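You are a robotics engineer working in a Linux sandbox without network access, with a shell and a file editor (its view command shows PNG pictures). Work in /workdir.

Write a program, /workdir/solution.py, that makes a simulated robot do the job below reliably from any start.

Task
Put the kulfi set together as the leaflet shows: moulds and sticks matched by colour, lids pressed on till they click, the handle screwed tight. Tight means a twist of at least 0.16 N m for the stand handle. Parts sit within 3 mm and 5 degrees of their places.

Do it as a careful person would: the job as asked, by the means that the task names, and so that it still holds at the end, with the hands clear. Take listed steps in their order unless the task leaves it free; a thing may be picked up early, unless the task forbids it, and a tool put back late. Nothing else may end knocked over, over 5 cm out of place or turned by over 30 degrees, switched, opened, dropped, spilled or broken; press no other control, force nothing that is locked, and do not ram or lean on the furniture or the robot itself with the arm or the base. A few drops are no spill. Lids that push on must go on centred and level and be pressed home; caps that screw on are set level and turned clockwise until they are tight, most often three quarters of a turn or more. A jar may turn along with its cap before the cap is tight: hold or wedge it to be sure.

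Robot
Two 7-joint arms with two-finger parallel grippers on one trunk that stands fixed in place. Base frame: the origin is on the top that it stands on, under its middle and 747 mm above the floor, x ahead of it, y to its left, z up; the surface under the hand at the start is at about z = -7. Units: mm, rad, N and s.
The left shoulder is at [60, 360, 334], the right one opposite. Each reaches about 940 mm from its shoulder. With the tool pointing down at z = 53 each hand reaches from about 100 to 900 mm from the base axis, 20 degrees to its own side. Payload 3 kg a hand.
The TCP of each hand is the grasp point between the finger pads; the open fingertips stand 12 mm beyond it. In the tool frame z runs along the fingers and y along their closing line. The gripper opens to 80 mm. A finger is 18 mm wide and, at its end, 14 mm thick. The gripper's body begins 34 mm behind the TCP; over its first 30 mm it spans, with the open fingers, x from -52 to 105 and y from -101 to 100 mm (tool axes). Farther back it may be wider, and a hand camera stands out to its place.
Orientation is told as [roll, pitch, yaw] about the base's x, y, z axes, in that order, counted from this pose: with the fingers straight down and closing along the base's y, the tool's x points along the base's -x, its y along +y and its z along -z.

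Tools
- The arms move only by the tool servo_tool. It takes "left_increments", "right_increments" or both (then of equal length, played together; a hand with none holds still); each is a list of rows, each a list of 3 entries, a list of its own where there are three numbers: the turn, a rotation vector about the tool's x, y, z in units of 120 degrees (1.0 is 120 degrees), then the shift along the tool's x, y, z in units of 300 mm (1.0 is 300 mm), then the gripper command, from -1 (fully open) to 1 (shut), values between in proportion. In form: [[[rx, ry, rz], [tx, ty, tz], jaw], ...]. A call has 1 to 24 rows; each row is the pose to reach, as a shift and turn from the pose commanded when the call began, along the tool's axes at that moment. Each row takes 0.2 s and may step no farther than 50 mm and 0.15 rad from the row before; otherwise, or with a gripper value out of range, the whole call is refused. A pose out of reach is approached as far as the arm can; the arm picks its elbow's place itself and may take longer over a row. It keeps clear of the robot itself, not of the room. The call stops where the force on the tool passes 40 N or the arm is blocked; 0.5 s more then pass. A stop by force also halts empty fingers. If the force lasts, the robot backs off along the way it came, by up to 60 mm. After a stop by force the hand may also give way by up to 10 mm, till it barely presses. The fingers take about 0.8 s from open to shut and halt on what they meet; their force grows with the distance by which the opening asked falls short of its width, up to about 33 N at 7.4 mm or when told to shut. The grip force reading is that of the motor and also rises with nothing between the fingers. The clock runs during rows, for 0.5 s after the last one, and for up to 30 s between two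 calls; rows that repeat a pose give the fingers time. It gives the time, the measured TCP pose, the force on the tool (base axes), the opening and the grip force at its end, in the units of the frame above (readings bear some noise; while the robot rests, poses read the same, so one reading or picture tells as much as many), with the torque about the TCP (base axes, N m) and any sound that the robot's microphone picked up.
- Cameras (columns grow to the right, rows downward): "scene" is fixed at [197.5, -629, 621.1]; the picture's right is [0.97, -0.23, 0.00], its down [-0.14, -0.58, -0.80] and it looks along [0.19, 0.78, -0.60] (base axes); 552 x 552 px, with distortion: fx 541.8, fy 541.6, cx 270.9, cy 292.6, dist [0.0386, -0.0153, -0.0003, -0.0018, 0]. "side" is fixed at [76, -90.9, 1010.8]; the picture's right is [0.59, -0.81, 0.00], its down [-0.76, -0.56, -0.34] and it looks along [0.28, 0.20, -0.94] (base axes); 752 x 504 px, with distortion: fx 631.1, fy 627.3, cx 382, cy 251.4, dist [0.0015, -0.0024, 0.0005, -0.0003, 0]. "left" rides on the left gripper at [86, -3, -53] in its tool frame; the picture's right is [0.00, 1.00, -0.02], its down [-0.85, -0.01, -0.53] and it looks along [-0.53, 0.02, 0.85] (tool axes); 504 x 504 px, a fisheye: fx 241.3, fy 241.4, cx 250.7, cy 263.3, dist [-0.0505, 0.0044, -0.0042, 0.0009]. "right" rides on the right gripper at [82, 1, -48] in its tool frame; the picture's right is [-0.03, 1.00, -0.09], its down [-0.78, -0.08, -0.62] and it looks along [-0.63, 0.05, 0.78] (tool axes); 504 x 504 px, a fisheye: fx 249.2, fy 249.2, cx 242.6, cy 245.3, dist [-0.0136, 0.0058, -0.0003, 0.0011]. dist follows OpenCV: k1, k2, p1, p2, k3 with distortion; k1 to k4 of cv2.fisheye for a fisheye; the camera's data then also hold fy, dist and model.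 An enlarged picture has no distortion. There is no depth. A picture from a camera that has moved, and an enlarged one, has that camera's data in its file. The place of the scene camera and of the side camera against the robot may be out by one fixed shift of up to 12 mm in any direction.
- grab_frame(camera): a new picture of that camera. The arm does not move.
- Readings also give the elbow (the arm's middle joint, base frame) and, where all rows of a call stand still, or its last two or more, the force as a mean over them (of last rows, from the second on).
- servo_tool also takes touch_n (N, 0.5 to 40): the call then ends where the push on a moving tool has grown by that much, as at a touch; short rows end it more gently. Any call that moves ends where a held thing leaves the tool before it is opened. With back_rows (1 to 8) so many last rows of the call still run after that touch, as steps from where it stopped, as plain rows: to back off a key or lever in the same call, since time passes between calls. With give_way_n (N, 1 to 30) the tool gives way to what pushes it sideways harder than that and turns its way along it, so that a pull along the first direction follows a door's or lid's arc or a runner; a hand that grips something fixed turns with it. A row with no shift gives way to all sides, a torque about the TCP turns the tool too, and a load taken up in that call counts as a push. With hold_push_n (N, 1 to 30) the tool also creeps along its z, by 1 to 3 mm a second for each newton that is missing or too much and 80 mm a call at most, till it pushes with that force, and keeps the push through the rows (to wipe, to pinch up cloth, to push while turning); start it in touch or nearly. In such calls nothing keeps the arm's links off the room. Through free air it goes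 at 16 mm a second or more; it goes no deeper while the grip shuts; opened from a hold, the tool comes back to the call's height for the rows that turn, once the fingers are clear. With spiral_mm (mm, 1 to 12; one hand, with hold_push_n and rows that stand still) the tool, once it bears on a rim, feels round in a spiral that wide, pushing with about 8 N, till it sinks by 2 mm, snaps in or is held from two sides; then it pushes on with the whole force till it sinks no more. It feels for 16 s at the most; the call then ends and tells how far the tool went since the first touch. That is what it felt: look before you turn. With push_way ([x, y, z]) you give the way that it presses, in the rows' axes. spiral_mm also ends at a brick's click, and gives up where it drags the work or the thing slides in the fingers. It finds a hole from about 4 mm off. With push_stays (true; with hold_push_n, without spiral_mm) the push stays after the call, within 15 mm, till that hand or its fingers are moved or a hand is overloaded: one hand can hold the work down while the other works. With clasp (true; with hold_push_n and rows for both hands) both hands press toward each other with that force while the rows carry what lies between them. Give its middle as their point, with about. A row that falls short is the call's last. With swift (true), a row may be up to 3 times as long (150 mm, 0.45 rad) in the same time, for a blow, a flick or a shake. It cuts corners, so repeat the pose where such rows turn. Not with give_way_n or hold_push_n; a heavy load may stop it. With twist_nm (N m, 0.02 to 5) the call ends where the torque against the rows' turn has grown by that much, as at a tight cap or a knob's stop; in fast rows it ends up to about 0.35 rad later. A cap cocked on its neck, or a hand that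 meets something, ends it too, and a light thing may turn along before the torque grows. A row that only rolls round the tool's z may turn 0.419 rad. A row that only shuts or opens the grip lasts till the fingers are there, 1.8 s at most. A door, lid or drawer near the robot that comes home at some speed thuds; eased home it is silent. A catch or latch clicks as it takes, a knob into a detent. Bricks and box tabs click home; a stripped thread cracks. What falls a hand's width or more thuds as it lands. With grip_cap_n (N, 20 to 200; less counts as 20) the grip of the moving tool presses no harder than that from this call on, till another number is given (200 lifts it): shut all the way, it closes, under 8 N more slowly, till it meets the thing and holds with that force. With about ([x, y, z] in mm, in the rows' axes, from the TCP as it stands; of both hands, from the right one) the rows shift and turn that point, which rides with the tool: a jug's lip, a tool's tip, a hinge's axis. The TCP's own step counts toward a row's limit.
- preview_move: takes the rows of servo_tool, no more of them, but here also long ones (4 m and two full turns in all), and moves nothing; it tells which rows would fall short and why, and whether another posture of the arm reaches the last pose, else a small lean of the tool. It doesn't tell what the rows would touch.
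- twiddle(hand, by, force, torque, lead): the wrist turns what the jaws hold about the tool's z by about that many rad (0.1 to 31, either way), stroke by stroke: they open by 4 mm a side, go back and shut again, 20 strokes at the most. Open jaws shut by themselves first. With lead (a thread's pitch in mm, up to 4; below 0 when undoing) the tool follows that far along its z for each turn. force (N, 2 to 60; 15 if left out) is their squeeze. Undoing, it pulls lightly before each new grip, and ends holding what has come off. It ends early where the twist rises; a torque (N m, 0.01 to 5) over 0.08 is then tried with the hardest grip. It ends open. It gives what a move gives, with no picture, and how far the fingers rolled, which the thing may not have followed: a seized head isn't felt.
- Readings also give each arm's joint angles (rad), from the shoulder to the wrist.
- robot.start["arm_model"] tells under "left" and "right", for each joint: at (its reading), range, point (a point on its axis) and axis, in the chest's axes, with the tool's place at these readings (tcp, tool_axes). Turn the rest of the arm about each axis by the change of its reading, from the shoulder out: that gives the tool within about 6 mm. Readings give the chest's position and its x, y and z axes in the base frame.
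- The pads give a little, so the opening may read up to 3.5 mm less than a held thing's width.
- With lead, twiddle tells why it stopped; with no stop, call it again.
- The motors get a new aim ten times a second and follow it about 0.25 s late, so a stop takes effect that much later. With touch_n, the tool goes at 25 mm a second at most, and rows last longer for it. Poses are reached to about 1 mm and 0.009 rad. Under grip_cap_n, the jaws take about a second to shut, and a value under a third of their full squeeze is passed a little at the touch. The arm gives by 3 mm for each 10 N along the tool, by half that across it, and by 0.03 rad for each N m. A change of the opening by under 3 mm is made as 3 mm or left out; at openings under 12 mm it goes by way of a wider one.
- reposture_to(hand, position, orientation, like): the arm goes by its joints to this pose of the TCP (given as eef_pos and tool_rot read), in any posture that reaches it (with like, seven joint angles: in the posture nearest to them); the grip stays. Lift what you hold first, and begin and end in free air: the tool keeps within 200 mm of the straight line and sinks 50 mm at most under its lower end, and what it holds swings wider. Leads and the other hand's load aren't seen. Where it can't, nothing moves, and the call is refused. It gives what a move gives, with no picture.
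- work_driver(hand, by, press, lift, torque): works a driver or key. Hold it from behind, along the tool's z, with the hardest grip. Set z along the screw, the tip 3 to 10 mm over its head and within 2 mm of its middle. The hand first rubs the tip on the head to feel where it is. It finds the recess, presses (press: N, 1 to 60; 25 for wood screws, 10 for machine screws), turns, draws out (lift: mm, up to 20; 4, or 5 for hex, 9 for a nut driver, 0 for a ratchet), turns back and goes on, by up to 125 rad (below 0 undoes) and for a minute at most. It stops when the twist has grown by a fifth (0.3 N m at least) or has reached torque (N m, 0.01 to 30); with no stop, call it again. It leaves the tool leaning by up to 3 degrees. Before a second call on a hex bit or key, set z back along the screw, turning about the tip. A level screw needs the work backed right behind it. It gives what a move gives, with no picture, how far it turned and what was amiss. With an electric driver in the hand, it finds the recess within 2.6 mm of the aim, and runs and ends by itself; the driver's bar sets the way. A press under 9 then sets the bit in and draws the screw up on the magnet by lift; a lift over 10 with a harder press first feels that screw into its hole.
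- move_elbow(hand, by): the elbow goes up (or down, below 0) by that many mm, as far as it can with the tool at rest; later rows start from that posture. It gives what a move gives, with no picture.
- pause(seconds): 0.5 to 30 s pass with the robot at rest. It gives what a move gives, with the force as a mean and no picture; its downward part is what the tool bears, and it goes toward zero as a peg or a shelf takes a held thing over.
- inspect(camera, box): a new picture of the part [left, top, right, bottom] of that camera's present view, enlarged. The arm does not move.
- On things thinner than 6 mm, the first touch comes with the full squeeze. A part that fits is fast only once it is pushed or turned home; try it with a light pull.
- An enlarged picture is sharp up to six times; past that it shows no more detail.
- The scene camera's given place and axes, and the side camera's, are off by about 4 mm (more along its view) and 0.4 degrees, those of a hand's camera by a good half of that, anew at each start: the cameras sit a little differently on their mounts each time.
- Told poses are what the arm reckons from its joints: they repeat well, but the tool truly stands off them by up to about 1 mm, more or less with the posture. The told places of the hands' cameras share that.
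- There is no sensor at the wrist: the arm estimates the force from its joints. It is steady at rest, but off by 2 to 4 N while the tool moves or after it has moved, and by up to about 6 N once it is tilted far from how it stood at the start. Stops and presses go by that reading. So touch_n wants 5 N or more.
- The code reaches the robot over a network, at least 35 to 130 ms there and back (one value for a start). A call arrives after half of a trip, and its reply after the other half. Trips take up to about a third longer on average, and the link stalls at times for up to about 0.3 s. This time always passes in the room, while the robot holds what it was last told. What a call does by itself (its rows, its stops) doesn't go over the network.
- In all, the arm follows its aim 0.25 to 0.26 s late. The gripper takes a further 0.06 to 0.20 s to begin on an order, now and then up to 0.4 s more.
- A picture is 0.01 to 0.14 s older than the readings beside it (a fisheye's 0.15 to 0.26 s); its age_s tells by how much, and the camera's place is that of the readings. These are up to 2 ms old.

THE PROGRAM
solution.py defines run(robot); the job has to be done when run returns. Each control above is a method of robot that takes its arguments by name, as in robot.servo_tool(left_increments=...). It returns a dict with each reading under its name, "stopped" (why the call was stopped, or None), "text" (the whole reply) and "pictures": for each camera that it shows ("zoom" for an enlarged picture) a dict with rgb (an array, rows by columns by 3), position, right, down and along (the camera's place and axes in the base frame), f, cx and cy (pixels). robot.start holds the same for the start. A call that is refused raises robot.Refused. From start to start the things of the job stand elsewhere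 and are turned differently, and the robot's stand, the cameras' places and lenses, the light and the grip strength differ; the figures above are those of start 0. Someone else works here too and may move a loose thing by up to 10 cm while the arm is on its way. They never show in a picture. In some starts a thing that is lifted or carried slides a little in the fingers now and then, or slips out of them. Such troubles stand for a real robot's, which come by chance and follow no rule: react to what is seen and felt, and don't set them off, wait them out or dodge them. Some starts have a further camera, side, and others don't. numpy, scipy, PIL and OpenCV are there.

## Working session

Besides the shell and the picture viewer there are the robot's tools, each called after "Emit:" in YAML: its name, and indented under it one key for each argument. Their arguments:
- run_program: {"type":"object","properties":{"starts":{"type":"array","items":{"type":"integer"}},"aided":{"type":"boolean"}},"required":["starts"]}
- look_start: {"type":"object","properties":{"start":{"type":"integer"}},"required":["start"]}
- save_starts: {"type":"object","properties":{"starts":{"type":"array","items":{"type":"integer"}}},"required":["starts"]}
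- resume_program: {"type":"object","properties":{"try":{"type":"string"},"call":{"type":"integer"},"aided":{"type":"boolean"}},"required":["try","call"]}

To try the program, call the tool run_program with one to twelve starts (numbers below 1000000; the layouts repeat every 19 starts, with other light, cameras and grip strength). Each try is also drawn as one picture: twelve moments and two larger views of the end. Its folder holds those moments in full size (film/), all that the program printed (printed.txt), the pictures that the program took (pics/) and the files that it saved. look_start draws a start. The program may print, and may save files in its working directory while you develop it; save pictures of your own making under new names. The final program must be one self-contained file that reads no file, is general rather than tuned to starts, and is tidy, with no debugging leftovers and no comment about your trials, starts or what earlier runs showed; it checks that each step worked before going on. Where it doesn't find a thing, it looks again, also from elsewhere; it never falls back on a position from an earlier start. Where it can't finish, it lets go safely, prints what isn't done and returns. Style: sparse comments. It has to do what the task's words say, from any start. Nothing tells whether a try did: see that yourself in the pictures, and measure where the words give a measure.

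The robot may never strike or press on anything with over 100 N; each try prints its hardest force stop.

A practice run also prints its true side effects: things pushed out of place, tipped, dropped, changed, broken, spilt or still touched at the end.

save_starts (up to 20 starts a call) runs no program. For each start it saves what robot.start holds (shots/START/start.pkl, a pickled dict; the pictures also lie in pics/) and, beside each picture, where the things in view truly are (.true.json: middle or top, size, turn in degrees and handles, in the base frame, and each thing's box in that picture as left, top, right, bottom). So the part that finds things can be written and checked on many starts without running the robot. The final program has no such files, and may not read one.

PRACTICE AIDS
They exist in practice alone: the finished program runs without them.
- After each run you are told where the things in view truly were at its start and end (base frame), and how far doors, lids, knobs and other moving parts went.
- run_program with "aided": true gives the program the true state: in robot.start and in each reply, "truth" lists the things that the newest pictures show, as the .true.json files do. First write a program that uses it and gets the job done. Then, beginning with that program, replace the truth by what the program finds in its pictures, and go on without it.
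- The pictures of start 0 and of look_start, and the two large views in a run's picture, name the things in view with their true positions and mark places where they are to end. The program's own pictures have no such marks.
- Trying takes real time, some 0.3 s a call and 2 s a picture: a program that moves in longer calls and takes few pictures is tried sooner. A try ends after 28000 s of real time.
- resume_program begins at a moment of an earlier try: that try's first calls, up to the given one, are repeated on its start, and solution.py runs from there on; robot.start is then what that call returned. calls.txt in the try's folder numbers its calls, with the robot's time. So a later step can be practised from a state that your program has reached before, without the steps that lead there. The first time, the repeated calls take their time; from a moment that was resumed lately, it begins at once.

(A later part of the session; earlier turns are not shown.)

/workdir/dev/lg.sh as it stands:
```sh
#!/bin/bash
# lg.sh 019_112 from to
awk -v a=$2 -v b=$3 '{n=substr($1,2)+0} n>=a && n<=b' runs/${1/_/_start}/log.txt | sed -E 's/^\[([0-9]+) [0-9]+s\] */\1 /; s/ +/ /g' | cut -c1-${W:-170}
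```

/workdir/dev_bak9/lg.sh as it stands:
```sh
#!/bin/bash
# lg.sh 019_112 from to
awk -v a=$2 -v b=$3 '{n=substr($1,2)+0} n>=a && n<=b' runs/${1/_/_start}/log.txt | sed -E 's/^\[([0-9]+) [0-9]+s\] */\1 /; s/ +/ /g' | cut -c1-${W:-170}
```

Emit:
run_program:
  starts: [160,161,162,163,164,165,166,167,168,169]
  aided: true

```text
start 160: the program ran to its end; ended at 1687 s after 977 calls; force stops 0; side effects: none; picture: runs/027_start160/film.png
truly, at the start (base frame, mm): kulfi stand middle [338.0, 164.0, 43.0], turned -103.0 degrees; yellow kulfi mould middle [372.0, 440.0, 46.0], turned -113.0 degrees; yellow kulfi stick middle [458.0, -45.0, 63.0], turned -89.0 degrees; green kulfi mould middle [304.0, 569.0, 46.0], turned 165.0 degrees; green kulfi stick middle [456.0, -135.0, 63.0], turned -89.0 degrees; pink kulfi mould middle [430.0, 520.0, 46.0], turned -21.0 degrees; pink kulfi stick middle [456.0, 0.0, 63.0], turned -89.0 degrees; yellow kulfi mould middle [305.0, 467.0, 46.0], turned 15.0 degrees; yellow kulfi stick middle [459.0, -181.0, 63.0], turned -89.0 degrees; green kulfi mould middle [360.0, 351.0, 46.0], turned 44.0 degrees; green kulfi stick middle [460.0, -227.0, 63.0], turned -89.0 degrees; pink kulfi mould middle [264.0, 362.0, 46.0], turned 76.0 degrees; pink kulfi stick middle [457.0, -88.0, 63.0], turned -89.0 degrees; stand handle middle [456.0, 379.0, 51.0], turned 148.0 degrees; mould lid middle [360.0, -95.0, 11.0], turned 160.0 degrees; mould lid middle [250.0, -32.0, 11.0], turned -68.0 degrees
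truly, at the end (base frame, mm): kulfi stand middle [335.0, 169.0, 43.0], turned -108.0 degrees; yellow kulfi mould middle [315.0, 106.0, 50.0], turned 172.0 degrees; yellow kulfi stick middle [315.0, 106.0, 84.0], turned -114.0 degrees; green kulfi mould middle [292.0, 218.0, 50.0], turned 104.0 degrees; green kulfi stick middle [292.0, 218.0, 84.0], turned 26.0 degrees; pink kulfi mould middle [400.0, 182.0, 50.0], turned 8.0 degrees; pink kulfi stick middle [401.0, 182.0, 84.0], turned -95.0 degrees; yellow kulfi mould middle [355.0, 231.0, 50.0], turned 43.0 degrees; yellow kulfi stick middle [356.0, 231.0, 84.0], turned -64.0 degrees; green kulfi mould middle [380.0, 120.0, 50.0], turned 36.0 degrees; green kulfi stick middle [380.0, 120.0, 84.0], turned -45.0 degrees; pink kulfi mould middle [270.0, 155.0, 50.0], turned -81.0 degrees; pink kulfi stick middle [271.0, 156.0, 84.0], turned 95.0 degrees; stand handle middle [335.0, 169.0, 125.0], turned 95.0 degrees; mould lid middle [355.0, 231.0, 94.0], turned 159.0 degrees; mould lid middle [400.0, 182.0, 94.0], turned -83.0 degrees
The kulfi set is assembled.
calls 977 time 1687.3

start 161: the program ran to its end; ended at 1667 s after 966 calls; force stops 0; side effects: none; picture: runs/027_start161/film.png
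truly, at the start (base frame, mm): kulfi stand middle [363.0, 182.0, 43.0], turned -85.0 degrees; yellow kulfi mould middle [400.0, 576.0, 46.0], turned 39.0 degrees; yellow kulfi stick middle [443.0, -37.0, 63.0], turned -88.0 degrees; green kulfi mould middle [272.0, 498.0, 46.0], turned -31.0 degrees; green kulfi stick middle [449.0, -127.0, 63.0], turned -88.0 degrees; pink kulfi mould middle [303.0, 571.0, 46.0], turned -135.0 degrees; pink kulfi stick middle [442.0, 7.0, 63.0], turned -88.0 degrees; yellow kulfi mould middle [284.0, 383.0, 46.0], turned 90.0 degrees; yellow kulfi stick middle [448.0, -171.0, 63.0], turned -88.0 degrees; green kulfi mould middle [373.0, 458.0, 46.0], turned 114.0 degrees; green kulfi stick middle [452.0, -217.0, 63.0], turned -88.0 degrees; pink kulfi mould middle [367.0, 389.0, 46.0], turned -138.0 degrees; pink kulfi stick middle [446.0, -80.0, 63.0], turned -88.0 degrees; stand handle middle [471.0, 406.0, 51.0], turned -96.0 degrees; mould lid middle [350.0, -121.0, 12.0], turned -9.0 degrees; mould lid middle [243.0, -5.0, 12.0], turned 104.0 degrees
truly, at the end (base frame, mm): kulfi stand middle [363.0, 183.0, 43.0], turned -87.0 degrees; yellow kulfi mould middle [367.0, 119.0, 50.0], turned -35.0 degrees; yellow kulfi stick middle [361.0, 249.0, 84.0], turned -71.0 degrees; green kulfi mould middle [305.0, 213.0, 50.0], turned -66.0 degrees; green kulfi stick middle [422.0, 154.0, 84.0], turned -138.0 degrees; pink kulfi mould middle [309.0, 147.0, 50.0], turned 8.0 degrees; pink kulfi stick middle [418.0, 219.0, 84.0], turned -78.0 degrees; yellow kulfi mould middle [360.0, 249.0, 50.0], turned 105.0 degrees; yellow kulfi stick middle [368.0, 119.0, 84.0], turned -55.0 degrees; green kulfi mould middle [421.0, 154.0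, 50.0], turned 93.0 degrees; green kulfi stick middle [305.0, 212.0, 84.0], turned -10.0 degrees; pink kulfi mould middle [418.0, 219.0, 50.0], turned -72.0 degrees; pink kulfi stick middle [309.0, 146.0, 84.0], turned -142.0 degrees; stand handle middle [363.0, 183.0, 124.0], turned -49.0 degrees; mould lid middle [360.0, 249.0, 94.0], turned 23.0 degrees; mould lid middle [418.0, 219.0, 94.0], turned 99.0 degrees
The kulfi set is assembled.
calls 966 time 1667.0

start 162: the program ran to its end; ended at 1836 s after 1091 calls; force stops 0; side effects: none; picture: runs/027_start162/film.png
truly, at the start (base frame, mm): kulfi stand middle [319.0, 206.0, 42.0], turned -100.0 degrees; yellow kulfi mould middle [218.0, 425.0, 45.0], turned -51.0 degrees; yellow kulfi stick middle [461.0, 3.0, 63.0], turned -88.0 degrees; green kulfi mould middle [241.0, 594.0, 45.0], turned 37.0 degrees; green kulfi stick middle [464.0, -92.0, 63.0], turned -88.0 degrees; pink kulfi mould middle [310.0, 519.0, 45.0], turned 117.0 degrees; pink kulfi stick middle [459.0, 50.0, 63.0], turned -88.0 degrees; yellow kulfi mould middle [298.0, 449.0, 45.0], turned -11.0 degrees; yellow kulfi stick middle [466.0, -139.0, 63.0], turned -88.0 degrees; green kulfi mould middle [220.0, 529.0, 45.0], turned 75.0 degrees; green kulfi stick middle [467.0, -187.0, 63.0], turned -88.0 degrees; pink kulfi mould middle [327.0, 592.0, 45.0], turned -72.0 degrees; pink kulfi stick middle [462.0, -45.0, 63.0], turned -88.0 degrees; stand handle middle [411.0, 473.0, 50.0], turned -106.0 degrees; mould lid middle [329.0, -63.0, 9.0], turned 37.0 degrees; mould lid middle [239.0, 1.0, 9.0], turned 152.0 degrees
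truly, at the end (base frame, mm): kulfi stand middle [319.0, 206.0, 42.0], turned -100.0 degrees; yellow kulfi mould middle [330.0, 274.0, 49.0], turned 33.0 degrees; yellow kulfi stick middle [330.0, 273.0, 84.0], turned -74.0 degrees; green kulfi mould middle [372.0, 161.0, 49.0], turned -97.0 degrees; green kulfi stick middle [372.0, 161.0, 84.0], turned -28.0 degrees; pink kulfi mould middle [253.0, 181.0, 49.0], turned -49.0 degrees; pink kulfi stick middle [253.0, 181.0, 84.0], turned -62.0 degrees; yellow kulfi mould middle [306.0, 138.0, 49.0], turned -127.0 degrees; yellow kulfi stick middle [307.0, 138.0, 85.0], turned -112.0 degrees; green kulfi mould middle [266.0, 250.0, 49.0], turned 88.0 degrees; green kulfi stick middle [266.0, 250.0, 84.0], turned -30.0 degrees; pink kulfi mould middle [383.0, 229.0, 49.0], turned -130.0 degrees; pink kulfi stick middle [382.0, 230.0, 84.0], turned -75.0 degrees; stand handle middle [319.0, 206.0, 127.0], turned -99.0 degrees; mould lid middle [330.0, 274.0, 95.0], turned 39.0 degrees; mould lid middle [266.0, 250.0, 95.0], turned -163.0 degrees
The kulfi set is assembled.
calls 1091 time 1835.9

start 163: the program ran to its end; ended at 1514 s after 950 calls; force stops 0; side effects: none; picture: runs/027_start163/film.png
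truly, at the start (base frame, mm): kulfi stand middle [353.0, 92.0, 41.0], turned -71.0 degrees; yellow kulfi mould middle [311.0, 350.0, 44.0], turned 109.0 degrees; yellow kulfi stick middle [436.0, -124.0, 61.0], turned -93.0 degrees; green kulfi mould middle [338.0, 292.0, 44.0], turned -8.0 degrees; green kulfi stick middle [432.0, -216.0, 61.0], turned -93.0 degrees; pink kulfi mould middle [251.0, 297.0, 44.0], turned -101.0 degrees; pink kulfi stick middle [438.0, -79.0, 61.0], turned -93.0 degrees; yellow kulfi mould middle [226.0, 379.0, 44.0], turned -25.0 degrees; yellow kulfi stick middle [430.0, -262.0, 61.0], turned -93.0 degrees; green kulfi mould middle [378.0, 443.0, 44.0], turned -98.0 degrees; green kulfi stick middle [428.0, -308.0, 61.0], turned -93.0 degrees; pink kulfi mould middle [255.0, 487.0, 44.0], turned 119.0 degrees; pink kulfi stick middle [434.0, -170.0, 61.0], turned -93.0 degrees; stand handle middle [458.0, 304.0, 49.0], turned -171.0 degrees; mould lid middle [356.0, -162.0, 9.0], turned -167.0 degrees; mould lid middle [234.0, -90.0, 9.0], turned 134.0 degrees
truly, at the end (base frame, mm): kulfi stand middle [353.0, 93.0, 41.0], turned -71.0 degrees; yellow kulfi mould middle [333.0, 156.0, 48.0], turned 170.0 degrees; yellow kulfi stick middle [334.0, 156.0, 82.0], turned -52.0 degrees; green kulfi mould middle [288.0, 106.0, 48.0], turned -124.0 degrees; green kulfi stick middle [419.0, 79.0, 82.0], turned -113.0 degrees; pink kulfi mould middle [397.0, 143.0, 48.0], turned -12.0 degrees; pink kulfi stick middle [397.0, 143.0, 82.0], turned -110.0 degrees; yellow kulfi mould middle [375.0, 30.0, 48.0], turned -77.0 degrees; yellow kulfi stick middle [376.0, 31.0, 82.0], turned -37.0 degrees; green kulfi mould middle [418.0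, 79.0, 48.0], turned -82.0 degrees; green kulfi stick middle [289.0, 107.0, 82.0], turned 8.0 degrees; pink kulfi mould middle [309.0, 43.0, 48.0], turned 5.0 degrees; pink kulfi stick middle [309.0, 43.0, 82.0], turned 150.0 degrees; stand handle middle [353.0, 93.0, 123.0], turned -43.0 degrees; mould lid middle [333.0, 156.0, 93.0], turned -101.0 degrees; mould lid middle [418.0, 79.0, 93.0], turned 157.0 degrees
The kulfi set is assembled.
calls 950 time 1514.4

start 164: the program ran to its end; ended at 1601 s after 948 calls; force stops 0; side effects: none; picture: runs/027_start164/film.png
truly, at the start (base frame, mm): kulfi stand middle [386.0, 130.0, 34.0], turned -89.0 degrees; yellow kulfi mould middle [371.0, -29.0, 37.0], turned 92.0 degrees; yellow kulfi stick middle [539.0, 465.0, 52.0], turned -100.0 degrees; green kulfi mould middle [368.0, -218.0, 37.0], turned 99.0 degrees; green kulfi stick middle [525.0, 385.0, 52.0], turned -100.0 degrees; pink kulfi mould middle [276.0, -210.0, 37.0], turned 48.0 degrees; pink kulfi stick middle [546.0, 506.0, 52.0], turned -100.0 degrees; yellow kulfi mould middle [289.0, -37.0, 37.0], turned -145.0 degrees; yellow kulfi stick middle [519.0, 344.0, 52.0], turned -100.0 degrees; green kulfi mould middle [345.0, -136.0, 37.0], turned -163.0 degrees; green kulfi stick middle [512.0, 304.0, 52.0], turned -100.0 degrees; pink kulfi mould middle [283.0, -136.0, 37.0], turned -43.0 degrees; pink kulfi stick middle [533.0, 424.0, 52.0], turned -100.0 degrees; stand handle middle [432.0, -182.0, 42.0], turned -148.0 degrees; mould lid middle [439.0, 401.0, 5.0], turned -38.0 degrees; mould lid middle [377.0, 519.0, 5.0], turned -109.0 degrees
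truly, at the end (base frame, mm): kulfi stand middle [387.0, 128.0, 34.0], turned -91.0 degrees; yellow kulfi mould middle [388.0, 188.0, 40.0], turned 92.0 degrees; yellow kulfi stick middle [387.0, 69.0, 70.0], turned 110.0 degrees; green kulfi mould middle [337.0, 159.0, 40.0], turned -97.0 degrees; green kulfi stick middle [438.0, 98.0, 70.0], turned -57.0 degrees; pink kulfi mould middle [335.0, 100.0, 40.0], turned -4.0 degrees; pink kulfi stick middle [440.0, 157.0, 70.0], turned -143.0 degrees; yellow kulfi mould middle [386.0, 69.0, 40.0], turned -137.0 degrees; yellow kulfi stick middle [388.0, 188.0, 70.0], turned -42.0 degrees; green kulfi mould middle [438.0, 98.0, 40.0], turned 168.0 degrees; green kulfi stick middle [337.0, 159.0, 70.0], turned 48.0 degrees; pink kulfi mould middle [440.0, 157.0, 40.0], turned 54.0 degrees; pink kulfi stick middle [336.0, 100.0, 70.0], turned -143.0 degrees; stand handle middle [387.0, 128.0, 107.0], turned -164.0 degrees; mould lid middle [335.0, 100.0, 80.0], turned -156.0 degrees; mould lid middle [440.0, 157.0, 80.0], turned -139.0 degrees
The kulfi set is assembled.
calls 948 time 1601.2

start 165: the program ran to its end; ended at 1653 s after 976 calls; force stops 0; side effects: none; picture: runs/027_start165/film.png
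truly, at the start (base frame, mm): kulfi stand middle [313.0, 197.0, 39.0], turned -79.0 degrees; yellow kulfi mould middle [312.0, 465.0, 42.0], turned 65.0 degrees; yellow kulfi stick middle [459.0, -6.0, 60.0], turned -85.0 degrees; green kulfi mould middle [233.0, 471.0, 42.0], turned 11.0 degrees; green kulfi stick middle [468.0, -99.0, 60.0], turned -85.0 degrees; pink kulfi mould middle [214.0, 390.0, 42.0], turned -171.0 degrees; pink kulfi stick middle [454.0, 41.0, 60.0], turned -85.0 degrees; yellow kulfi mould middle [303.0, 389.0, 42.0], turned -49.0 degrees; yellow kulfi stick middle [472.0, -146.0, 60.0], turned -85.0 degrees; green kulfi mould middle [217.0, 572.0, 42.0], turned -19.0 degrees; green kulfi stick middle [477.0, -193.0, 60.0], turned -85.0 degrees; pink kulfi mould middle [284.0, 564.0, 42.0], turned 116.0 degrees; pink kulfi stick middle [463.0, -53.0, 60.0], turned -85.0 degrees; stand handle middle [411.0, 466.0, 48.0], turned 132.0 degrees; mould lid middle [379.0, -77.0, 7.0], turned 51.0 degrees; mould lid middle [252.0, 15.0, 7.0], turned -73.0 degrees
truly, at the end (base frame, mm): kulfi stand middle [314.0, 197.0, 39.0], turned -79.0 degrees; yellow kulfi mould middle [326.0, 130.0, 47.0], turned 6.0 degrees; yellow kulfi stick middle [302.0, 264.0, 82.0], turned -54.0 degrees; green kulfi mould middle [249.0, 220.0, 47.0], turned -161.0 degrees; green kulfi stick middle [377.0, 174.0, 82.0], turned -105.0 degrees; pink kulfi mould middle [263.0, 153.0, 47.0], turned 92.0 degrees; pink kulfi stick middle [263.0, 153.0, 82.0], turned -37.0 degrees; yellow kulfi mould middle [302.0, 264.0, 47.0], turned 106.0 degrees; yellow kulfi stick middle [326.0, 130.0, 82.0], turned -52.0 degrees; green kulfi mould middle [378.0, 174.0,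 47.0], turned -116.0 degrees; green kulfi stick middle [249.0, 221.0, 82.0], turned 15.0 degrees; pink kulfi mould middle [365.0, 241.0, 47.0], turned 78.0 degrees; pink kulfi stick middle [365.0, 240.0, 82.0], turned -67.0 degrees; stand handle middle [314.0, 197.0, 124.0], turned -49.0 degrees; mould lid middle [249.0, 220.0, 92.0], turned 158.0 degrees; mould lid middle [326.0, 130.0, 92.0], turned -57.0 degrees
The kulfi set is assembled.
calls 976 time 1652.6

start 166: the program ran to its end; ended at 1721 s after 1031 calls; force stops 0; side effects: none; picture: runs/027_start166/film.png
truly, at the start (base frame, mm): kulfi stand middle [305.0, 163.0, 38.0], turned -81.0 degrees; yellow kulfi mould middle [360.0, 347.0, 41.0], turned -11.0 degrees; yellow kulfi stick middle [439.0, -12.0, 56.0], turned -79.0 degrees; green kulfi mould middle [301.0, 520.0, 41.0], turned 154.0 degrees; green kulfi stick middle [453.0, -93.0, 56.0], turned -79.0 degrees; pink kulfi mould middle [267.0, 353.0, 41.0], turned 146.0 degrees; pink kulfi stick middle [430.0, 28.0, 56.0], turned -79.0 degrees; yellow kulfi mould middle [264.0, 428.0, 41.0], turned 137.0 degrees; yellow kulfi stick middle [461.0, -132.0, 56.0], turned -79.0 degrees; green kulfi mould middle [396.0, 510.0, 41.0], turned 99.0 degrees; green kulfi stick middle [467.0, -173.0, 56.0], turned -79.0 degrees; pink kulfi mould middle [368.0, 432.0, 41.0], turned 157.0 degrees; pink kulfi stick middle [445.0, -53.0, 56.0], turned -79.0 degrees; stand handle middle [455.0, 367.0, 46.0], turned -133.0 degrees; mould lid middle [366.0, -86.0, 9.0], turned -90.0 degrees; mould lid middle [263.0, -38.0, 9.0], turned -95.0 degrees
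truly, at the end (base frame, mm): kulfi stand middle [305.0, 164.0, 38.0], turned -84.0 degrees; yellow kulfi mould middle [311.0, 104.0, 44.0], turned -138.0 degrees; yellow kulfi stick middle [311.0, 104.0, 75.0], turned -95.0 degrees; green kulfi mould middle [250.0, 188.0, 44.0], turned -10.0 degrees; green kulfi stick middle [250.0, 189.0, 75.0], turned -19.0 degrees; pink kulfi mould middle [256.0, 129.0, 44.0], turned -19.0 degrees; pink kulfi stick middle [353.0, 200.0, 75.0], turned -66.0 degrees; yellow kulfi mould middle [299.0, 223.0, 44.0], turned 131.0 degrees; yellow kulfi stick middle [299.0, 223.0, 75.0], turned -79.0 degrees; green kulfi mould middle [359.0, 139.0, 44.0], turned 9.0 degrees; green kulfi stick middle [359.0, 139.0, 75.0], turned -64.0 degrees; pink kulfi mould middle [353.0, 199.0, 44.0], turned 133.0 degrees; pink kulfi stick middle [257.0, 130.0, 75.0], turned 71.0 degrees; stand handle middle [305.0, 164.0, 112.0], turned 59.0 degrees; mould lid middle [250.0, 188.0, 84.0], turned 9.0 degrees; mould lid middle [299.0, 223.0, 84.0], turned -86.0 degrees
The kulfi set is assembled.
calls 1031 time 1721.1

start 167: the program ran to its end; ended at 1533 s after 936 calls; force stops 0; side effects: none; picture: runs/027_start167/film.png
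truly, at the start (base frame, mm): kulfi stand middle [353.0, 187.0, 43.0], turned -178.0 degrees; yellow kulfi mould middle [317.0, 482.0, 46.0], turned -57.0 degrees; yellow kulfi stick middle [476.0, -3.0, 63.0], turned -81.0 degrees; green kulfi mould middle [365.0, 392.0, 46.0], turned -140.0 degrees; green kulfi stick middle [490.0, -92.0, 63.0], turned -81.0 degrees; pink kulfi mould middle [223.0, 566.0, 46.0], turned 0.0 degrees; pink kulfi stick middle [469.0, 41.0, 63.0], turned -81.0 degrees; yellow kulfi mould middle [257.0, 463.0, 46.0], turned -30.0 degrees; yellow kulfi stick middle [497.0, -137.0, 63.0], turned -81.0 degrees; green kulfi mould middle [311.0, 569.0, 46.0], turned 142.0 degrees; green kulfi stick middle [504.0, -181.0, 63.0], turned -81.0 degrees; pink kulfi mould middle [255.0, 394.0, 46.0], turned 57.0 degrees; pink kulfi stick middle [483.0, -48.0, 63.0], turned -81.0 degrees; stand handle middle [429.0, 478.0, 51.0], turned 147.0 degrees; mould lid middle [397.0, -100.0, 12.0], turned 45.0 degrees; mould lid middle [286.0, -28.0, 12.0], turned -99.0 degrees
truly, at the end (base frame, mm): kulfi stand middle [352.0, 188.0, 43.0], turned -179.0 degrees; yellow kulfi mould middle [418.0, 189.0, 50.0], turned -125.0 degrees; yellow kulfi stick middle [288.0, 187.0, 84.0], turned 71.0 degrees; green kulfi mould middle [320.0, 130.0, 50.0], turned 137.0 degrees; green kulfi stick middle [321.0, 131.0, 84.0], turned 61.0 degrees; pink kulfi mould middle [387.0, 131.0, 50.0], turned 171.0 degrees; pink kulfi stick middle [387.0, 131.0, 84.0], turned -135.0 degrees; yellow kulfi mould middle [287.0, 187.0, 50.0], turned -165.0 degrees; yellow kulfi stick middle [418.0, 190.0, 84.0], turned -17.0 degrees; green kulfi mould middle [384.0,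 244.0, 50.0], turned -40.0 degrees; green kulfi stick middle [383.0, 244.0, 84.0], turned -15.0 degrees; pink kulfi mould middle [318.0, 244.0, 50.0], turned -78.0 degrees; pink kulfi stick middle [318.0, 243.0, 84.0], turned -43.0 degrees; stand handle middle [352.0, 188.0, 124.0], turned -25.0 degrees; mould lid middle [384.0, 244.0, 94.0], turned 35.0 degrees; mould lid middle [418.0, 189.0, 94.0], turned -67.0 degrees
The kulfi set is assembled.
calls 936 time 1532.9

start 168: the program ran to its end; ended at 1538 s after 894 calls; force stops 0; side effects: none; picture: runs/027_start168/film.png
truly, at the start (base frame, mm): kulfi stand middle [349.0, 120.0, 39.0], turned -83.0 degrees; yellow kulfi mould middle [314.0, -173.0, 42.0], turned -150.0 degrees; yellow kulfi stick middle [507.0, 499.0, 59.0], turned -93.0 degrees; green kulfi mould middle [260.0, -151.0, 42.0], turned 21.0 degrees; green kulfi stick middle [503.0, 412.0, 59.0], turned -93.0 degrees; pink kulfi mould middle [267.0, -234.0, 42.0], turned -57.0 degrees; pink kulfi stick middle [510.0, 543.0, 59.0], turned -93.0 degrees; yellow kulfi mould middle [332.0, -72.0, 42.0], turned 90.0 degrees; yellow kulfi stick middle [502.0, 368.0, 59.0], turned -93.0 degrees; green kulfi mould middle [283.0, -35.0, 42.0], turned -104.0 degrees; green kulfi stick middle [499.0, 325.0, 59.0], turned -93.0 degrees; pink kulfi mould middle [332.0, -270.0, 42.0], turned 84.0 degrees; pink kulfi stick middle [505.0, 455.0, 59.0], turned -93.0 degrees; stand handle middle [408.0, -186.0, 47.0], turned 149.0 degrees; mould lid middle [397.0, 424.0, 9.0], turned 100.0 degrees; mould lid middle [336.0, 535.0, 9.0], turned -84.0 degrees
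truly, at the end (base frame, mm): kulfi stand middle [349.0, 120.0, 39.0], turned -83.0 degrees; yellow kulfi mould middle [341.0, 182.0, 46.0], turned -104.0 degrees; yellow kulfi stick middle [358.0, 57.0, 79.0], turned 172.0 degrees; green kulfi mould middle [291.0, 145.0, 46.0], turned -180.0 degrees; green kulfi stick middle [409.0, 96.0, 79.0], turned -95.0 degrees; pink kulfi mould middle [400.0, 159.0, 46.0], turned -117.0 degrees; pink kulfi stick middle [400.0, 160.0, 79.0], turned -108.0 degrees; yellow kulfi mould middle [358.0, 57.0, 46.0], turned 114.0 degrees; yellow kulfi stick middle [341.0, 183.0, 79.0], turned -137.0 degrees; green kulfi mould middle [409.0, 96.0, 46.0], turned -135.0 degrees; green kulfi stick middle [292.0, 145.0, 79.0], turned 103.0 degrees; pink kulfi mould middle [298.0, 81.0, 46.0], turned -74.0 degrees; pink kulfi stick middle [299.0, 81.0, 79.0], turned 141.0 degrees; stand handle middle [349.0, 120.0, 118.0], turned 115.0 degrees; mould lid middle [409.0, 96.0, 89.0], turned 39.0 degrees; mould lid middle [400.0, 159.0, 89.0], turned -106.0 degrees
The kulfi set is assembled.
calls 894 time 1538.0

start 169: the program ran to its end; ended at 1628 s after 1095 calls; force stops 0; side effects: none; picture: runs/027_start169/film.png
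truly, at the start (base frame, mm): kulfi stand middle [304.0, -117.0, 34.0], turned 75.0 degrees; yellow kulfi mould middle [291.0, -273.0, 37.0], turned 159.0 degrees; yellow kulfi stick middle [462.0, 229.0, 53.0], turned -90.0 degrees; green kulfi mould middle [364.0, -300.0, 37.0], turned -153.0 degrees; green kulfi stick middle [463.0, 144.0, 53.0], turned -90.0 degrees; pink kulfi mould middle [257.0, -437.0, 37.0], turned 64.0 degrees; pink kulfi stick middle [461.0, 271.0, 53.0], turned -90.0 degrees; yellow kulfi mould middle [263.0, -349.0, 37.0], turned 47.0 degrees; yellow kulfi stick middle [462.0, 103.0, 53.0], turned -90.0 degrees; green kulfi mould middle [352.0, -448.0, 37.0], turned 122.0 degrees; green kulfi stick middle [462.0, 61.0, 53.0], turned -90.0 degrees; pink kulfi mould middle [349.0, -394.0, 37.0], turned 42.0 degrees; pink kulfi stick middle [463.0, 187.0, 53.0], turned -90.0 degrees; stand handle middle [425.0, -399.0, 42.0], turned 139.0 degrees; mould lid middle [409.0, 157.0, 5.0], turned -69.0 degrees; mould lid middle [280.0, 234.0, 5.0], turned 114.0 degrees
truly, at the end (base frame, mm): kulfi stand middle [304.0, -118.0, 34.0], turned 74.0 degrees; yellow kulfi mould middle [287.0, -177.0, 41.0], turned -1.0 degrees; yellow kulfi stick middle [321.0, -59.0, 72.0], turned -45.0 degrees; green kulfi mould middle [346.0, -162.0, 41.0], turned -167.0 degrees; green kulfi stick middle [347.0, -162.0, 72.0], turned -107.0 degrees; pink kulfi mould middle [246.0, -133.0, 41.0], turned -154.0 degrees; pink kulfi stick middle [245.0, -134.0, 72.0], turned -82.0 degrees; yellow kulfi mould middle [321.0, -59.0, 41.0], turned -167.0 degrees; yellow kulfi stick middle [287.0, -177.0, 72.0], turned -114.0 degrees; green kulfi mould middle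 [261.0, -75.0, 41.0], turned -92.0 degrees; green kulfi stick middle [262.0, -75.0, 72.0], turned 115.0 degrees; pink kulfi mould middle [364.0, -103.0, 41.0], turned 101.0 degrees; pink kulfi stick middle [364.0, -104.0, 72.0], turned -53.0 degrees; stand handle middle [304.0, -118.0, 110.0], turned -79.0 degrees; mould lid middle [346.0, -162.0, 82.0], turned 30.0 degrees; mould lid middle [261.0, -75.0, 82.0], turned 120.0 degrees
The kulfi set is assembled.
calls 1095 time 1628.0
```

```bash
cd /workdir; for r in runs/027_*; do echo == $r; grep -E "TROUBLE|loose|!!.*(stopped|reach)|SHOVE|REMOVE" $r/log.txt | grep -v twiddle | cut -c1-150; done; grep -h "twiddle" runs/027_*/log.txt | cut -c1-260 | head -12
```

```text
== runs/027_start160
[335 627s]   !! servo_tool  ['right hand out of reach, approached as far as the arm can: row 22 (row 22: the arm would meet the other arm; short by 3.
[336 628s]   !! servo_tool  ['right hand out of reach, approached as far as the arm can: row 1 (row 1: the arm would meet the other arm; short by 9.0 
[337 629s] TROUBLE the right arm did not get there (out of reach)
[768 1356s]   !! servo_tool stopped in row 6 (right hand): the held thing left the tool []
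[768 1356s] TROUBLE the yellow stick slipped out of the fingers
[826 1437s]   BOOK yellow stick loose [  78.4 -299.3  -21.4] tilt2.1  err[-0.2 -0.3 -0.3] tt2
== runs/027_start161
[610 1096s]   !! servo_tool stopped in row 20 (right hand): the held thing left the tool ['heard: thud']
[610 1096s] TROUBLE the white lid slipped out of the fingers
[666 1177s]   BOOK white lid loose [  4.2 -87.  -76.4] tilt17.2 
== runs/027_start162
[77 106s]   !! servo_tool  ['right hand out of reach, approached as far as the arm can: row 11 (row 11: the arm would meet the other arm; short by 7.0
[78 107s] TROUBLE the right arm did not get there (out of reach)
[276 492s] TROUBLE the yellow mould is not where it was
[335 579s]   BOOK yellow mould loose [ 83.2 160.   10.6] tilt84.3  err[-0.2 -0.4  0.1] tt85
[372 671s] TROUBLE the yellow mould is not where it was
[435 772s]   BOOK yellow mould loose [125.6 310.9  19.2] tilt90.1  err[-0.7 -0.2 -0. ] tt91
== runs/027_start163
[596 972s]   !! servo_tool  ['left hand out of reach, approached as far as the arm can: row 4 (row 4: the arm would meet the other arm; short by 4.0 m
[597 973s] TROUBLE the left arm did not get there (out of reach)
[657 1054s]   BOOK white lid loose [ -67.2 -301.2  -83.9] tilt0.1 
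== runs/027_start164
[423 767s] TROUBLE the white lid is not where it was
[483 860s]   BOOK white lid loose [ 69.8 303.2 -74.5] tilt0.1  err[-0.2  0.6  0.2] tt0
== runs/027_start165
== runs/027_start166
[517 914s] TROUBLE the white lid is not where it was
[577 1006s]   BOOK white lid loose [ -60.  -185.7  -75.2] tilt0.2 
== runs/027_start167
[208 369s] TROUBLE the fingers missed the green mould
[271 476s]   BOOK green mould loose [-35.8 274.    9.9] tilt83.9  err[-0.2  0.5  0.5] tt85
== runs/027_start168
== runs/027_start169
[155 267s]   !! twiddle  ['fingers rolled: 12.008']
[156 321s]   !! twiddle  ['fingers rolled: 12.008']
[157 336s]   !! twiddle the twist at the wrist rose to the torque asked for ['fingers rolled: 1.117']
[153 256s]   !! twiddle  ['fingers rolled: 12.008']
[154 309s]   !! twiddle  ['fingers rolled: 12.008']
[155 348s]   !! twiddle the twist at the wrist rose to the torque asked for ['fingers rolled: 5.742']
[188 298s]   !! twiddle  ['fingers rolled: 12.008']
[189 359s]   !! twiddle the twist at the wrist rose to the torque asked for ['fingers rolled: 11.711']
[153 240s]   !! twiddle  ['fingers rolled: 12.008']
[154 297s]   !! twiddle the twist at the wrist rose to the torque asked for ['fingers rolled: 10.193']
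[156 269s]   !! twiddle  ['fingers rolled: 12.008']
[157 314s]   !! twiddle  ['fingers rolled: 12.008']
```

```bash
cd /workdir; cat dev/tr.py; OMP_NUM_THREADS=1 python3 dev/tr.py runs/027_start162 "yellow kulfi mould" | cut -c1-200 | head -24; dev/lg.sh 027_162 225 278 | cut -c1-150; dev/lg.sh 027_162 335 373 | cut -c1-150
```

```text
# tr.py run namepart : truth history (changes only)
import sys,pickle,numpy as np
last={}
for t,w,data,truth in pickle.load(open(f'{sys.argv[1]}/rec.pkl','rb')):
    n=data[0][1] if t=='fit' else None
    for x in truth or []:
        if sys.argv[2] in x['name']:
            c=np.array(x['centre']); L=last.setdefault(x['name'],[])
            m=[e for e in L if np.linalg.norm(e[0]-c)<8]
            if m and np.linalg.norm(m[0][0]-c)<float(sys.argv[3] if len(sys.argv)>3 else .7) and m[0][1]==x['tilt']: continue
            if m: m[0][:]=c,x['tilt']
            else: L.append([c,x['tilt']])
            if c[2]<float(sys.argv[4] if len(sys.argv)>4 else 70): print(n,w,x['name'],np.round(c,1),x['tilt'])
5 spot_stand yellow kulfi mould [218. 425.  45.] 0
5 spot_stand yellow kulfi mould [298. 449.  45.] 0
276 locate yellow kulfi mould [368. 439.  18.] 85
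360 locate_held yellow kulfi mould [410. 586.  43.] 85
372 locate yellow kulfi mould [410. 583.  22.] 91
473 locate_stand yellow kulfi mould [307. 138.  49.] 0
511 locate_stand yellow kulfi mould [330. 274.  49.] 0
702 locate_stand yellow kulfi mould [329. 273.  49.] 0
852 locate_stand yellow kulfi mould [306. 138.  49.] 0
1086 locate_stand yellow kulfi mould [330. 274.  49.] 0
226 feel 6 touch left over [ 0.6 -0.5 6.8] F [1.6 2.6 1.1]
230 fit locate_stand stand q0.99 d[-0.2 -0. 0. ] yaw-0.0 err[-0.3 -0.7] tt0
231 fit locate pink mould q0.97 d[ 0.2 -0.6 -0.5] tilt0.2/0.2 err[ 0.2 -0.3 -0.7] tt0
231 fit locate pink mould q0.97 d[ 0. -0. -0.] tilt0.0/0.2 err[ 0.3 -0.3 -0.7] tt0
231 BOOK pink mould home [ 0. -0.7 -0.5] tilt0.2 err[ 0.2 -0.3 -0.7] tt0
231 PLAN green mould [238.6 594.1 -0.4] az1.00 left lean12 w47.5 cost0.6/0.3 cpu2
238 fit locate green mould q0.98 d[ 2.2 0.5 -1.5] tilt0.0/0.0 err[-0.2 0.5 -0.9] tt0
238 fit locate green mould q0.97 d[ 0. 0. -0.] tilt0.0/0.0 err[-0.2 0.5 -0.9] tt0
241 fit locate green mould q0.98 d[-0. -0. -0.] tilt0.1/0.1 err[-0.2 0.5 -1. ] tt0
241 fit locate green mould q0.98 d[-0. -0. -0.] tilt0.0/0.1 err[-0.2 0.5 -1. ] tt0
243 feel 8 free left over [0. 0.1 0.7] F [-0.8 1.1 0.4]
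244 width 45.1 q [-0.98, -0.04, 0.07, 2.9, 0.0, 0.49, 0.0]
252 fit locate_held green mould q0.52 d[-0.1 1.3 0.9] tilt0.9/0.8 err[-0.1 1.1 0.2] tt1
254 fit locate_held green mould q0.63 d[0.1 0.1 0. ] tilt0.2/0.5 err[-0.2 0.6 0.1] tt1
254 fit locate_stand stand q1.00 d[-0.8 0.6 0. ] yaw-0.1 err[-1.1 -0.2] tt0
254 SEAT green mould 5 q [0.01, -0.48, 0.6, 2.6, 0.12, 1.08, -0.96]
258 fit locate_held green mould q0.56 d[0.1 0.4 0.1] tilt1.0/0.9 err[ 0.3 0.7 -0.2] tt1
260 fit locate_held green mould q0.56 d[0. 0.2 0. ] tilt0.7/1.0 err[ 0.3 0.7 -0.2] tt1
261 fit locate_stand stand q1.00 d[ 0.7 -0.3 0. ] yaw0.1 err[-0.3 -0.4] tt0
263 feel 6 touch left over [ 0.1 -0.3 7.7] F [0.9 1.8 1.7]
267 fit locate_stand stand q1.00 d[-0.4 -0.2 0. ] yaw-0.0 err[-0.8 -0.6] tt0
268 fit locate green mould q0.97 d[ 0.7 -0.8 -0.5] tilt0.1/0.1 err[-0.2 -0.1 -0.7] tt0
268 fit locate green mould q0.96 d[ 0. -0. -0.] tilt0.0/0.1 err[-0.2 -0.1 -0.7] tt0
268 BOOK green mould home [ 0.6 -0.7 -0.5] tilt0.1 err[-0.2 -0.1 -0.7] tt0
268 PLAN yellow mould [296.5 447.8 -0.4] az1.00 left lean24 w47.5 cost1.3/0.5 cpu2
276 fit locate yellow mould q0.08 d[ 4.9 -7.3 0.5] tilt0.0/0.0
276 fit locate yellow mould q0.09 d[-1. 0.1 -0.1] tilt0.0/0.0
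276 TROUBLE the yellow mould is not where it was
335 refined yellow mould 3 0.88(0.97)[368. 439. 18.]t84 0.87(0.70)[368. 439. 18.]t84 0.57(0.78)[367. 434. 25.]t99
335 BOOK yellow mould loose [ 83.2 160. 10.6] tilt84.3 err[-0.2 -0.4 0.1] tt85
335 PLAN yellow mould [413.1 432.3 13.5] az0.10 left lean96 w40.7 cost6.3/0.2 cpu23
342 fit locate yellow mould q0.83 d[ 0.2 0. -0.2] tilt0.1/84.4 err[ 0.1 -0.4 -0.1] tt85
342 fit locate yellow mould q0.83 d[ 0. -0. -0.] tilt0.0/84.4 err[ 0.1 -0.4 -0.2] tt85
346 fit locate yellow mould q0.84 d[ 0.3 -0.1 -0.1] tilt0.0/84.3 err[ 0.4 -0.5 -0.2] tt85
346 fit locate yellow mould q0.84 d[ 0. -0. -0.] tilt0.0/84.4 err[ 0.4 -0.5 -0.2] tt85
348 feel 8 free left over [0.2 0. 0.2] F [-0.5 -0.1 1.2]
349 width 39.0 q [-0.71, 0.29, 0.35, 2.77, -0.63, 0.34, 0.12]
356 fit locate_held yellow mould q0.70 d[ 0.4 -0. -0.1] tilt0.1/84.4 err[ 0.2 -0.1 -1.3] tt85
356 STAGE yellow mould [455.9 586.3 12.7] q [-0.94, 0.09, 0.38, 2.55, -0.22, 0.7, -0.37]
360 fit locate_held yellow mould q0.71 d[ 0. 0. -0.] tilt0.0/84.4 err[-0. -0. -0.9] tt85
362 feel 6 touch left over [-0. 0.5 12.2] F [-1.2 1.5 0.5]
365 PLAN yellow mould [456. 587. 16.8] az0.09 left lean91 w47.5 cost1.8/0.2 cpu1
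372 fit locate yellow mould q0.43 d[-0.5 -4.2 -0.1] tilt1.7/84.9 err[-0.2 -0.1 -0.9] tt91
372 fit locate yellow mould q0.44 d[-0.1 -0.3 -0. ] tilt2.1/85.1 err[-0.3 -0.5 -1. ] tt91
372 TROUBLE the yellow mould is not where it was
```

```bash
cd /workdir; dev/lg.sh 027_167 190 209 | cut -c1-150;  OMP_NUM_THREADS=1 python3 dev/tr.py runs/027_start167 "green kulfi mould" | cut -c1-200 | head -12;  OMP_NUM_THREADS=1 python3 dev/tr.py runs/026_start149 "green kulfi mould" | cut -c1-200 | head -12
```

```text
192 fit locate_stand stand q0.96 d[-0.4 -0.4 0. ] yaw0.2 err[-0.8 -0.1] tt0
193 fit locate green mould q0.98 d[ 0.2 0.5 -0.6] tilt0.2/0.2 err[ 0.1 -0.7 -0.1] tt0
193 fit locate green mould q0.97 d[ 0. -0. -0.] tilt0.0/0.2 err[ 0.1 -0.7 -0.1] tt0
193 BOOK green mould home [ 0.2 0.7 -0.6] tilt0.2 err[ 0.1 -0.7 -0.1] tt0
193 PLAN green mould [310.1 568.1 1.9] az1.00 left lean12 w45.0 cost0.5/0.2 cpu2
201 fit locate green mould q0.74 d[0.6 0. 0.9] tilt0.3/0.9 err[ 0.4 -0.3 0.3] tt0
201 fit locate green mould q0.74 d[ 0. -0. 0.] tilt0.1/0.8 err[ 0.4 -0.3 0.3] tt0
204 fit locate green mould q0.82 d[ 0.1 0.1 -0.3] tilt0.3/0.5 err[ 0.5 -0.2 0. ] tt0
204 fit locate green mould q0.84 d[ 0. 0. -0.] tilt0.1/0.5 err[ 0.6 -0.2 0. ] tt0
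206 feel 8 free left over [-0.2 0.1 -0.2] F [-0.7 0.2 -0.1]
207 width 0.0 q [-0.26, 0.03, -0.42, 2.8, 0.06, 0.52, 0.04]
208 TROUBLE the fingers missed the green mould
5 spot_stand green kulfi mould [365. 392.  46.] 0
5 spot_stand green kulfi mould [311. 569.  46.] 0
192 locate_stand green kulfi mould [320. 131.  50.] 0
214 spot_stand green kulfi mould [304. 554.  21.] 85
304 locate_stand green kulfi mould [383. 246.  50.] 0
528 locate_stand green kulfi mould [383. 244.  50.] 0
786 locate_stand green kulfi mould [384. 244.  50.] 0
820 locate_stand green kulfi mould [320. 130.  50.] 0
5 spot_stand green kulfi mould [ 260. -151.   42.] 0
5 spot_stand green kulfi mould [283. -35.  42.] 0
272 locate_stand green kulfi mould [406.  94.  46.] 0
357 locate green kulfi mould [ 269. -228.   18.] 85
440 locate_held green kulfi mould [195.  47.  67.] 3
459 locate green kulfi mould [193.  45.  38.] 0
484 locate_stand green kulfi mould [291. 144.  46.] 0
559 locate_stand green kulfi mould [408.  95.  46.] 0
1228 locate_stand green kulfi mould [290. 145.  46.] 0
```

```bash
cd /workdir; dev/lg.sh 027_167 271 272 | cut -c1-150 | tail -1; grep -h "fingers missed" runs/0{19,20,21,26,27}_*/log.txt; grep -c "mould is not where" runs/0{19,20,21,26,27}_*/log.txt | grep -v ":0"; grep -h "meet the other" runs/027_*/log.txt | cut -c1-700; sed -n 200,208p runs/027_start167/calls.txt; OMP_NUM_THREADS=1 python3 dev/rec.py runs/027_start167 201,204 4 380
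```

```text
271 PLAN green mould [282.7 516.7 16.9] az0.11 left lean-42 w45.0 cost1.9/0.7 cpu1
[631 1127s] TROUBLE the fingers missed the white lid
[208 436s] TROUBLE the fingers missed the pink mould
[208 369s] TROUBLE the fingers missed the green mould
runs/019_start116/log.txt:1
runs/019_start117/log.txt:1
runs/019_start118/log.txt:2
runs/019_start119/log.txt:1
runs/019_start120/log.txt:2
runs/019_start122/log.txt:1
runs/020_start131/log.txt:1
runs/021_start135/log.txt:1
runs/021_start138/log.txt:1
runs/026_start149/log.txt:1
runs/027_start162/log.txt:2
[335 627s]   !! servo_tool  ['right hand out of reach, approached as far as the arm can: row 22 (row 22: the arm would meet the other arm; short by 3.0 mm and 0.052 rad)', [-0.344, -0.372, -0.351, 2.527, -0.154, 0.972, -0.588], [1.091, 0.417, 0.216, 1.637, -0.148, 1.204, 0.042], [379.0, 632.1, 300.0], [258.0, 255.6, 274.0]]
[336 628s]   !! servo_tool  ['right hand out of reach, approached as far as the arm can: row 1 (row 1: the arm would meet the other arm; short by 9.0 mm and 0.14 rad)', [-0.344, -0.372, -0.351, 2.527, -0.154, 0.972, -0.588], [1.091, 0.417, 0.216, 1.637, -0.148, 1.204, 0.044], [379.0, 632.1, 300.0], [257.9, 255.7, 273.9]]
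[77 106s]   !! servo_tool  ['right hand out of reach, approached as far as the arm can: row 11 (row 11: the arm would meet the other arm; short by 7.0 mm and 0.052 rad)', [-0.761, -0.353, -0.098, 2.531, -0.04, 0.962, -0.826], [0.674, 0.855, 0.792, 1.408, -0.709, 1.531, -0.265], [332.8, 678.2, 300.3], [308.3, 237.7, 173.9]]
[596 972s]   !! servo_tool  ['left hand out of reach, approached as far as the arm can: row 4 (row 4: the arm would meet the other arm; short by 4.0 mm and 0.0 rad)', [0.705, 0.297, 0.581, 1.934, -0.113, 0.777, -0.353], [-0.503, -0.353, 0.232, 2.524, 0.093, 0.963, -0.335], [252.9, -254.6, 278.5], [466.6, -469.8, 299.8]]
200 360.1 s grab_frame
201 360.1 s inspect
202 361.1 s servo_tool
203 362.2 s pause
204 362.2 s inspect
205 363.1 s servo_tool
206 365.7 s servo_tool
207 367.3 s servo_tool
208 368.8 s servo_tool
```

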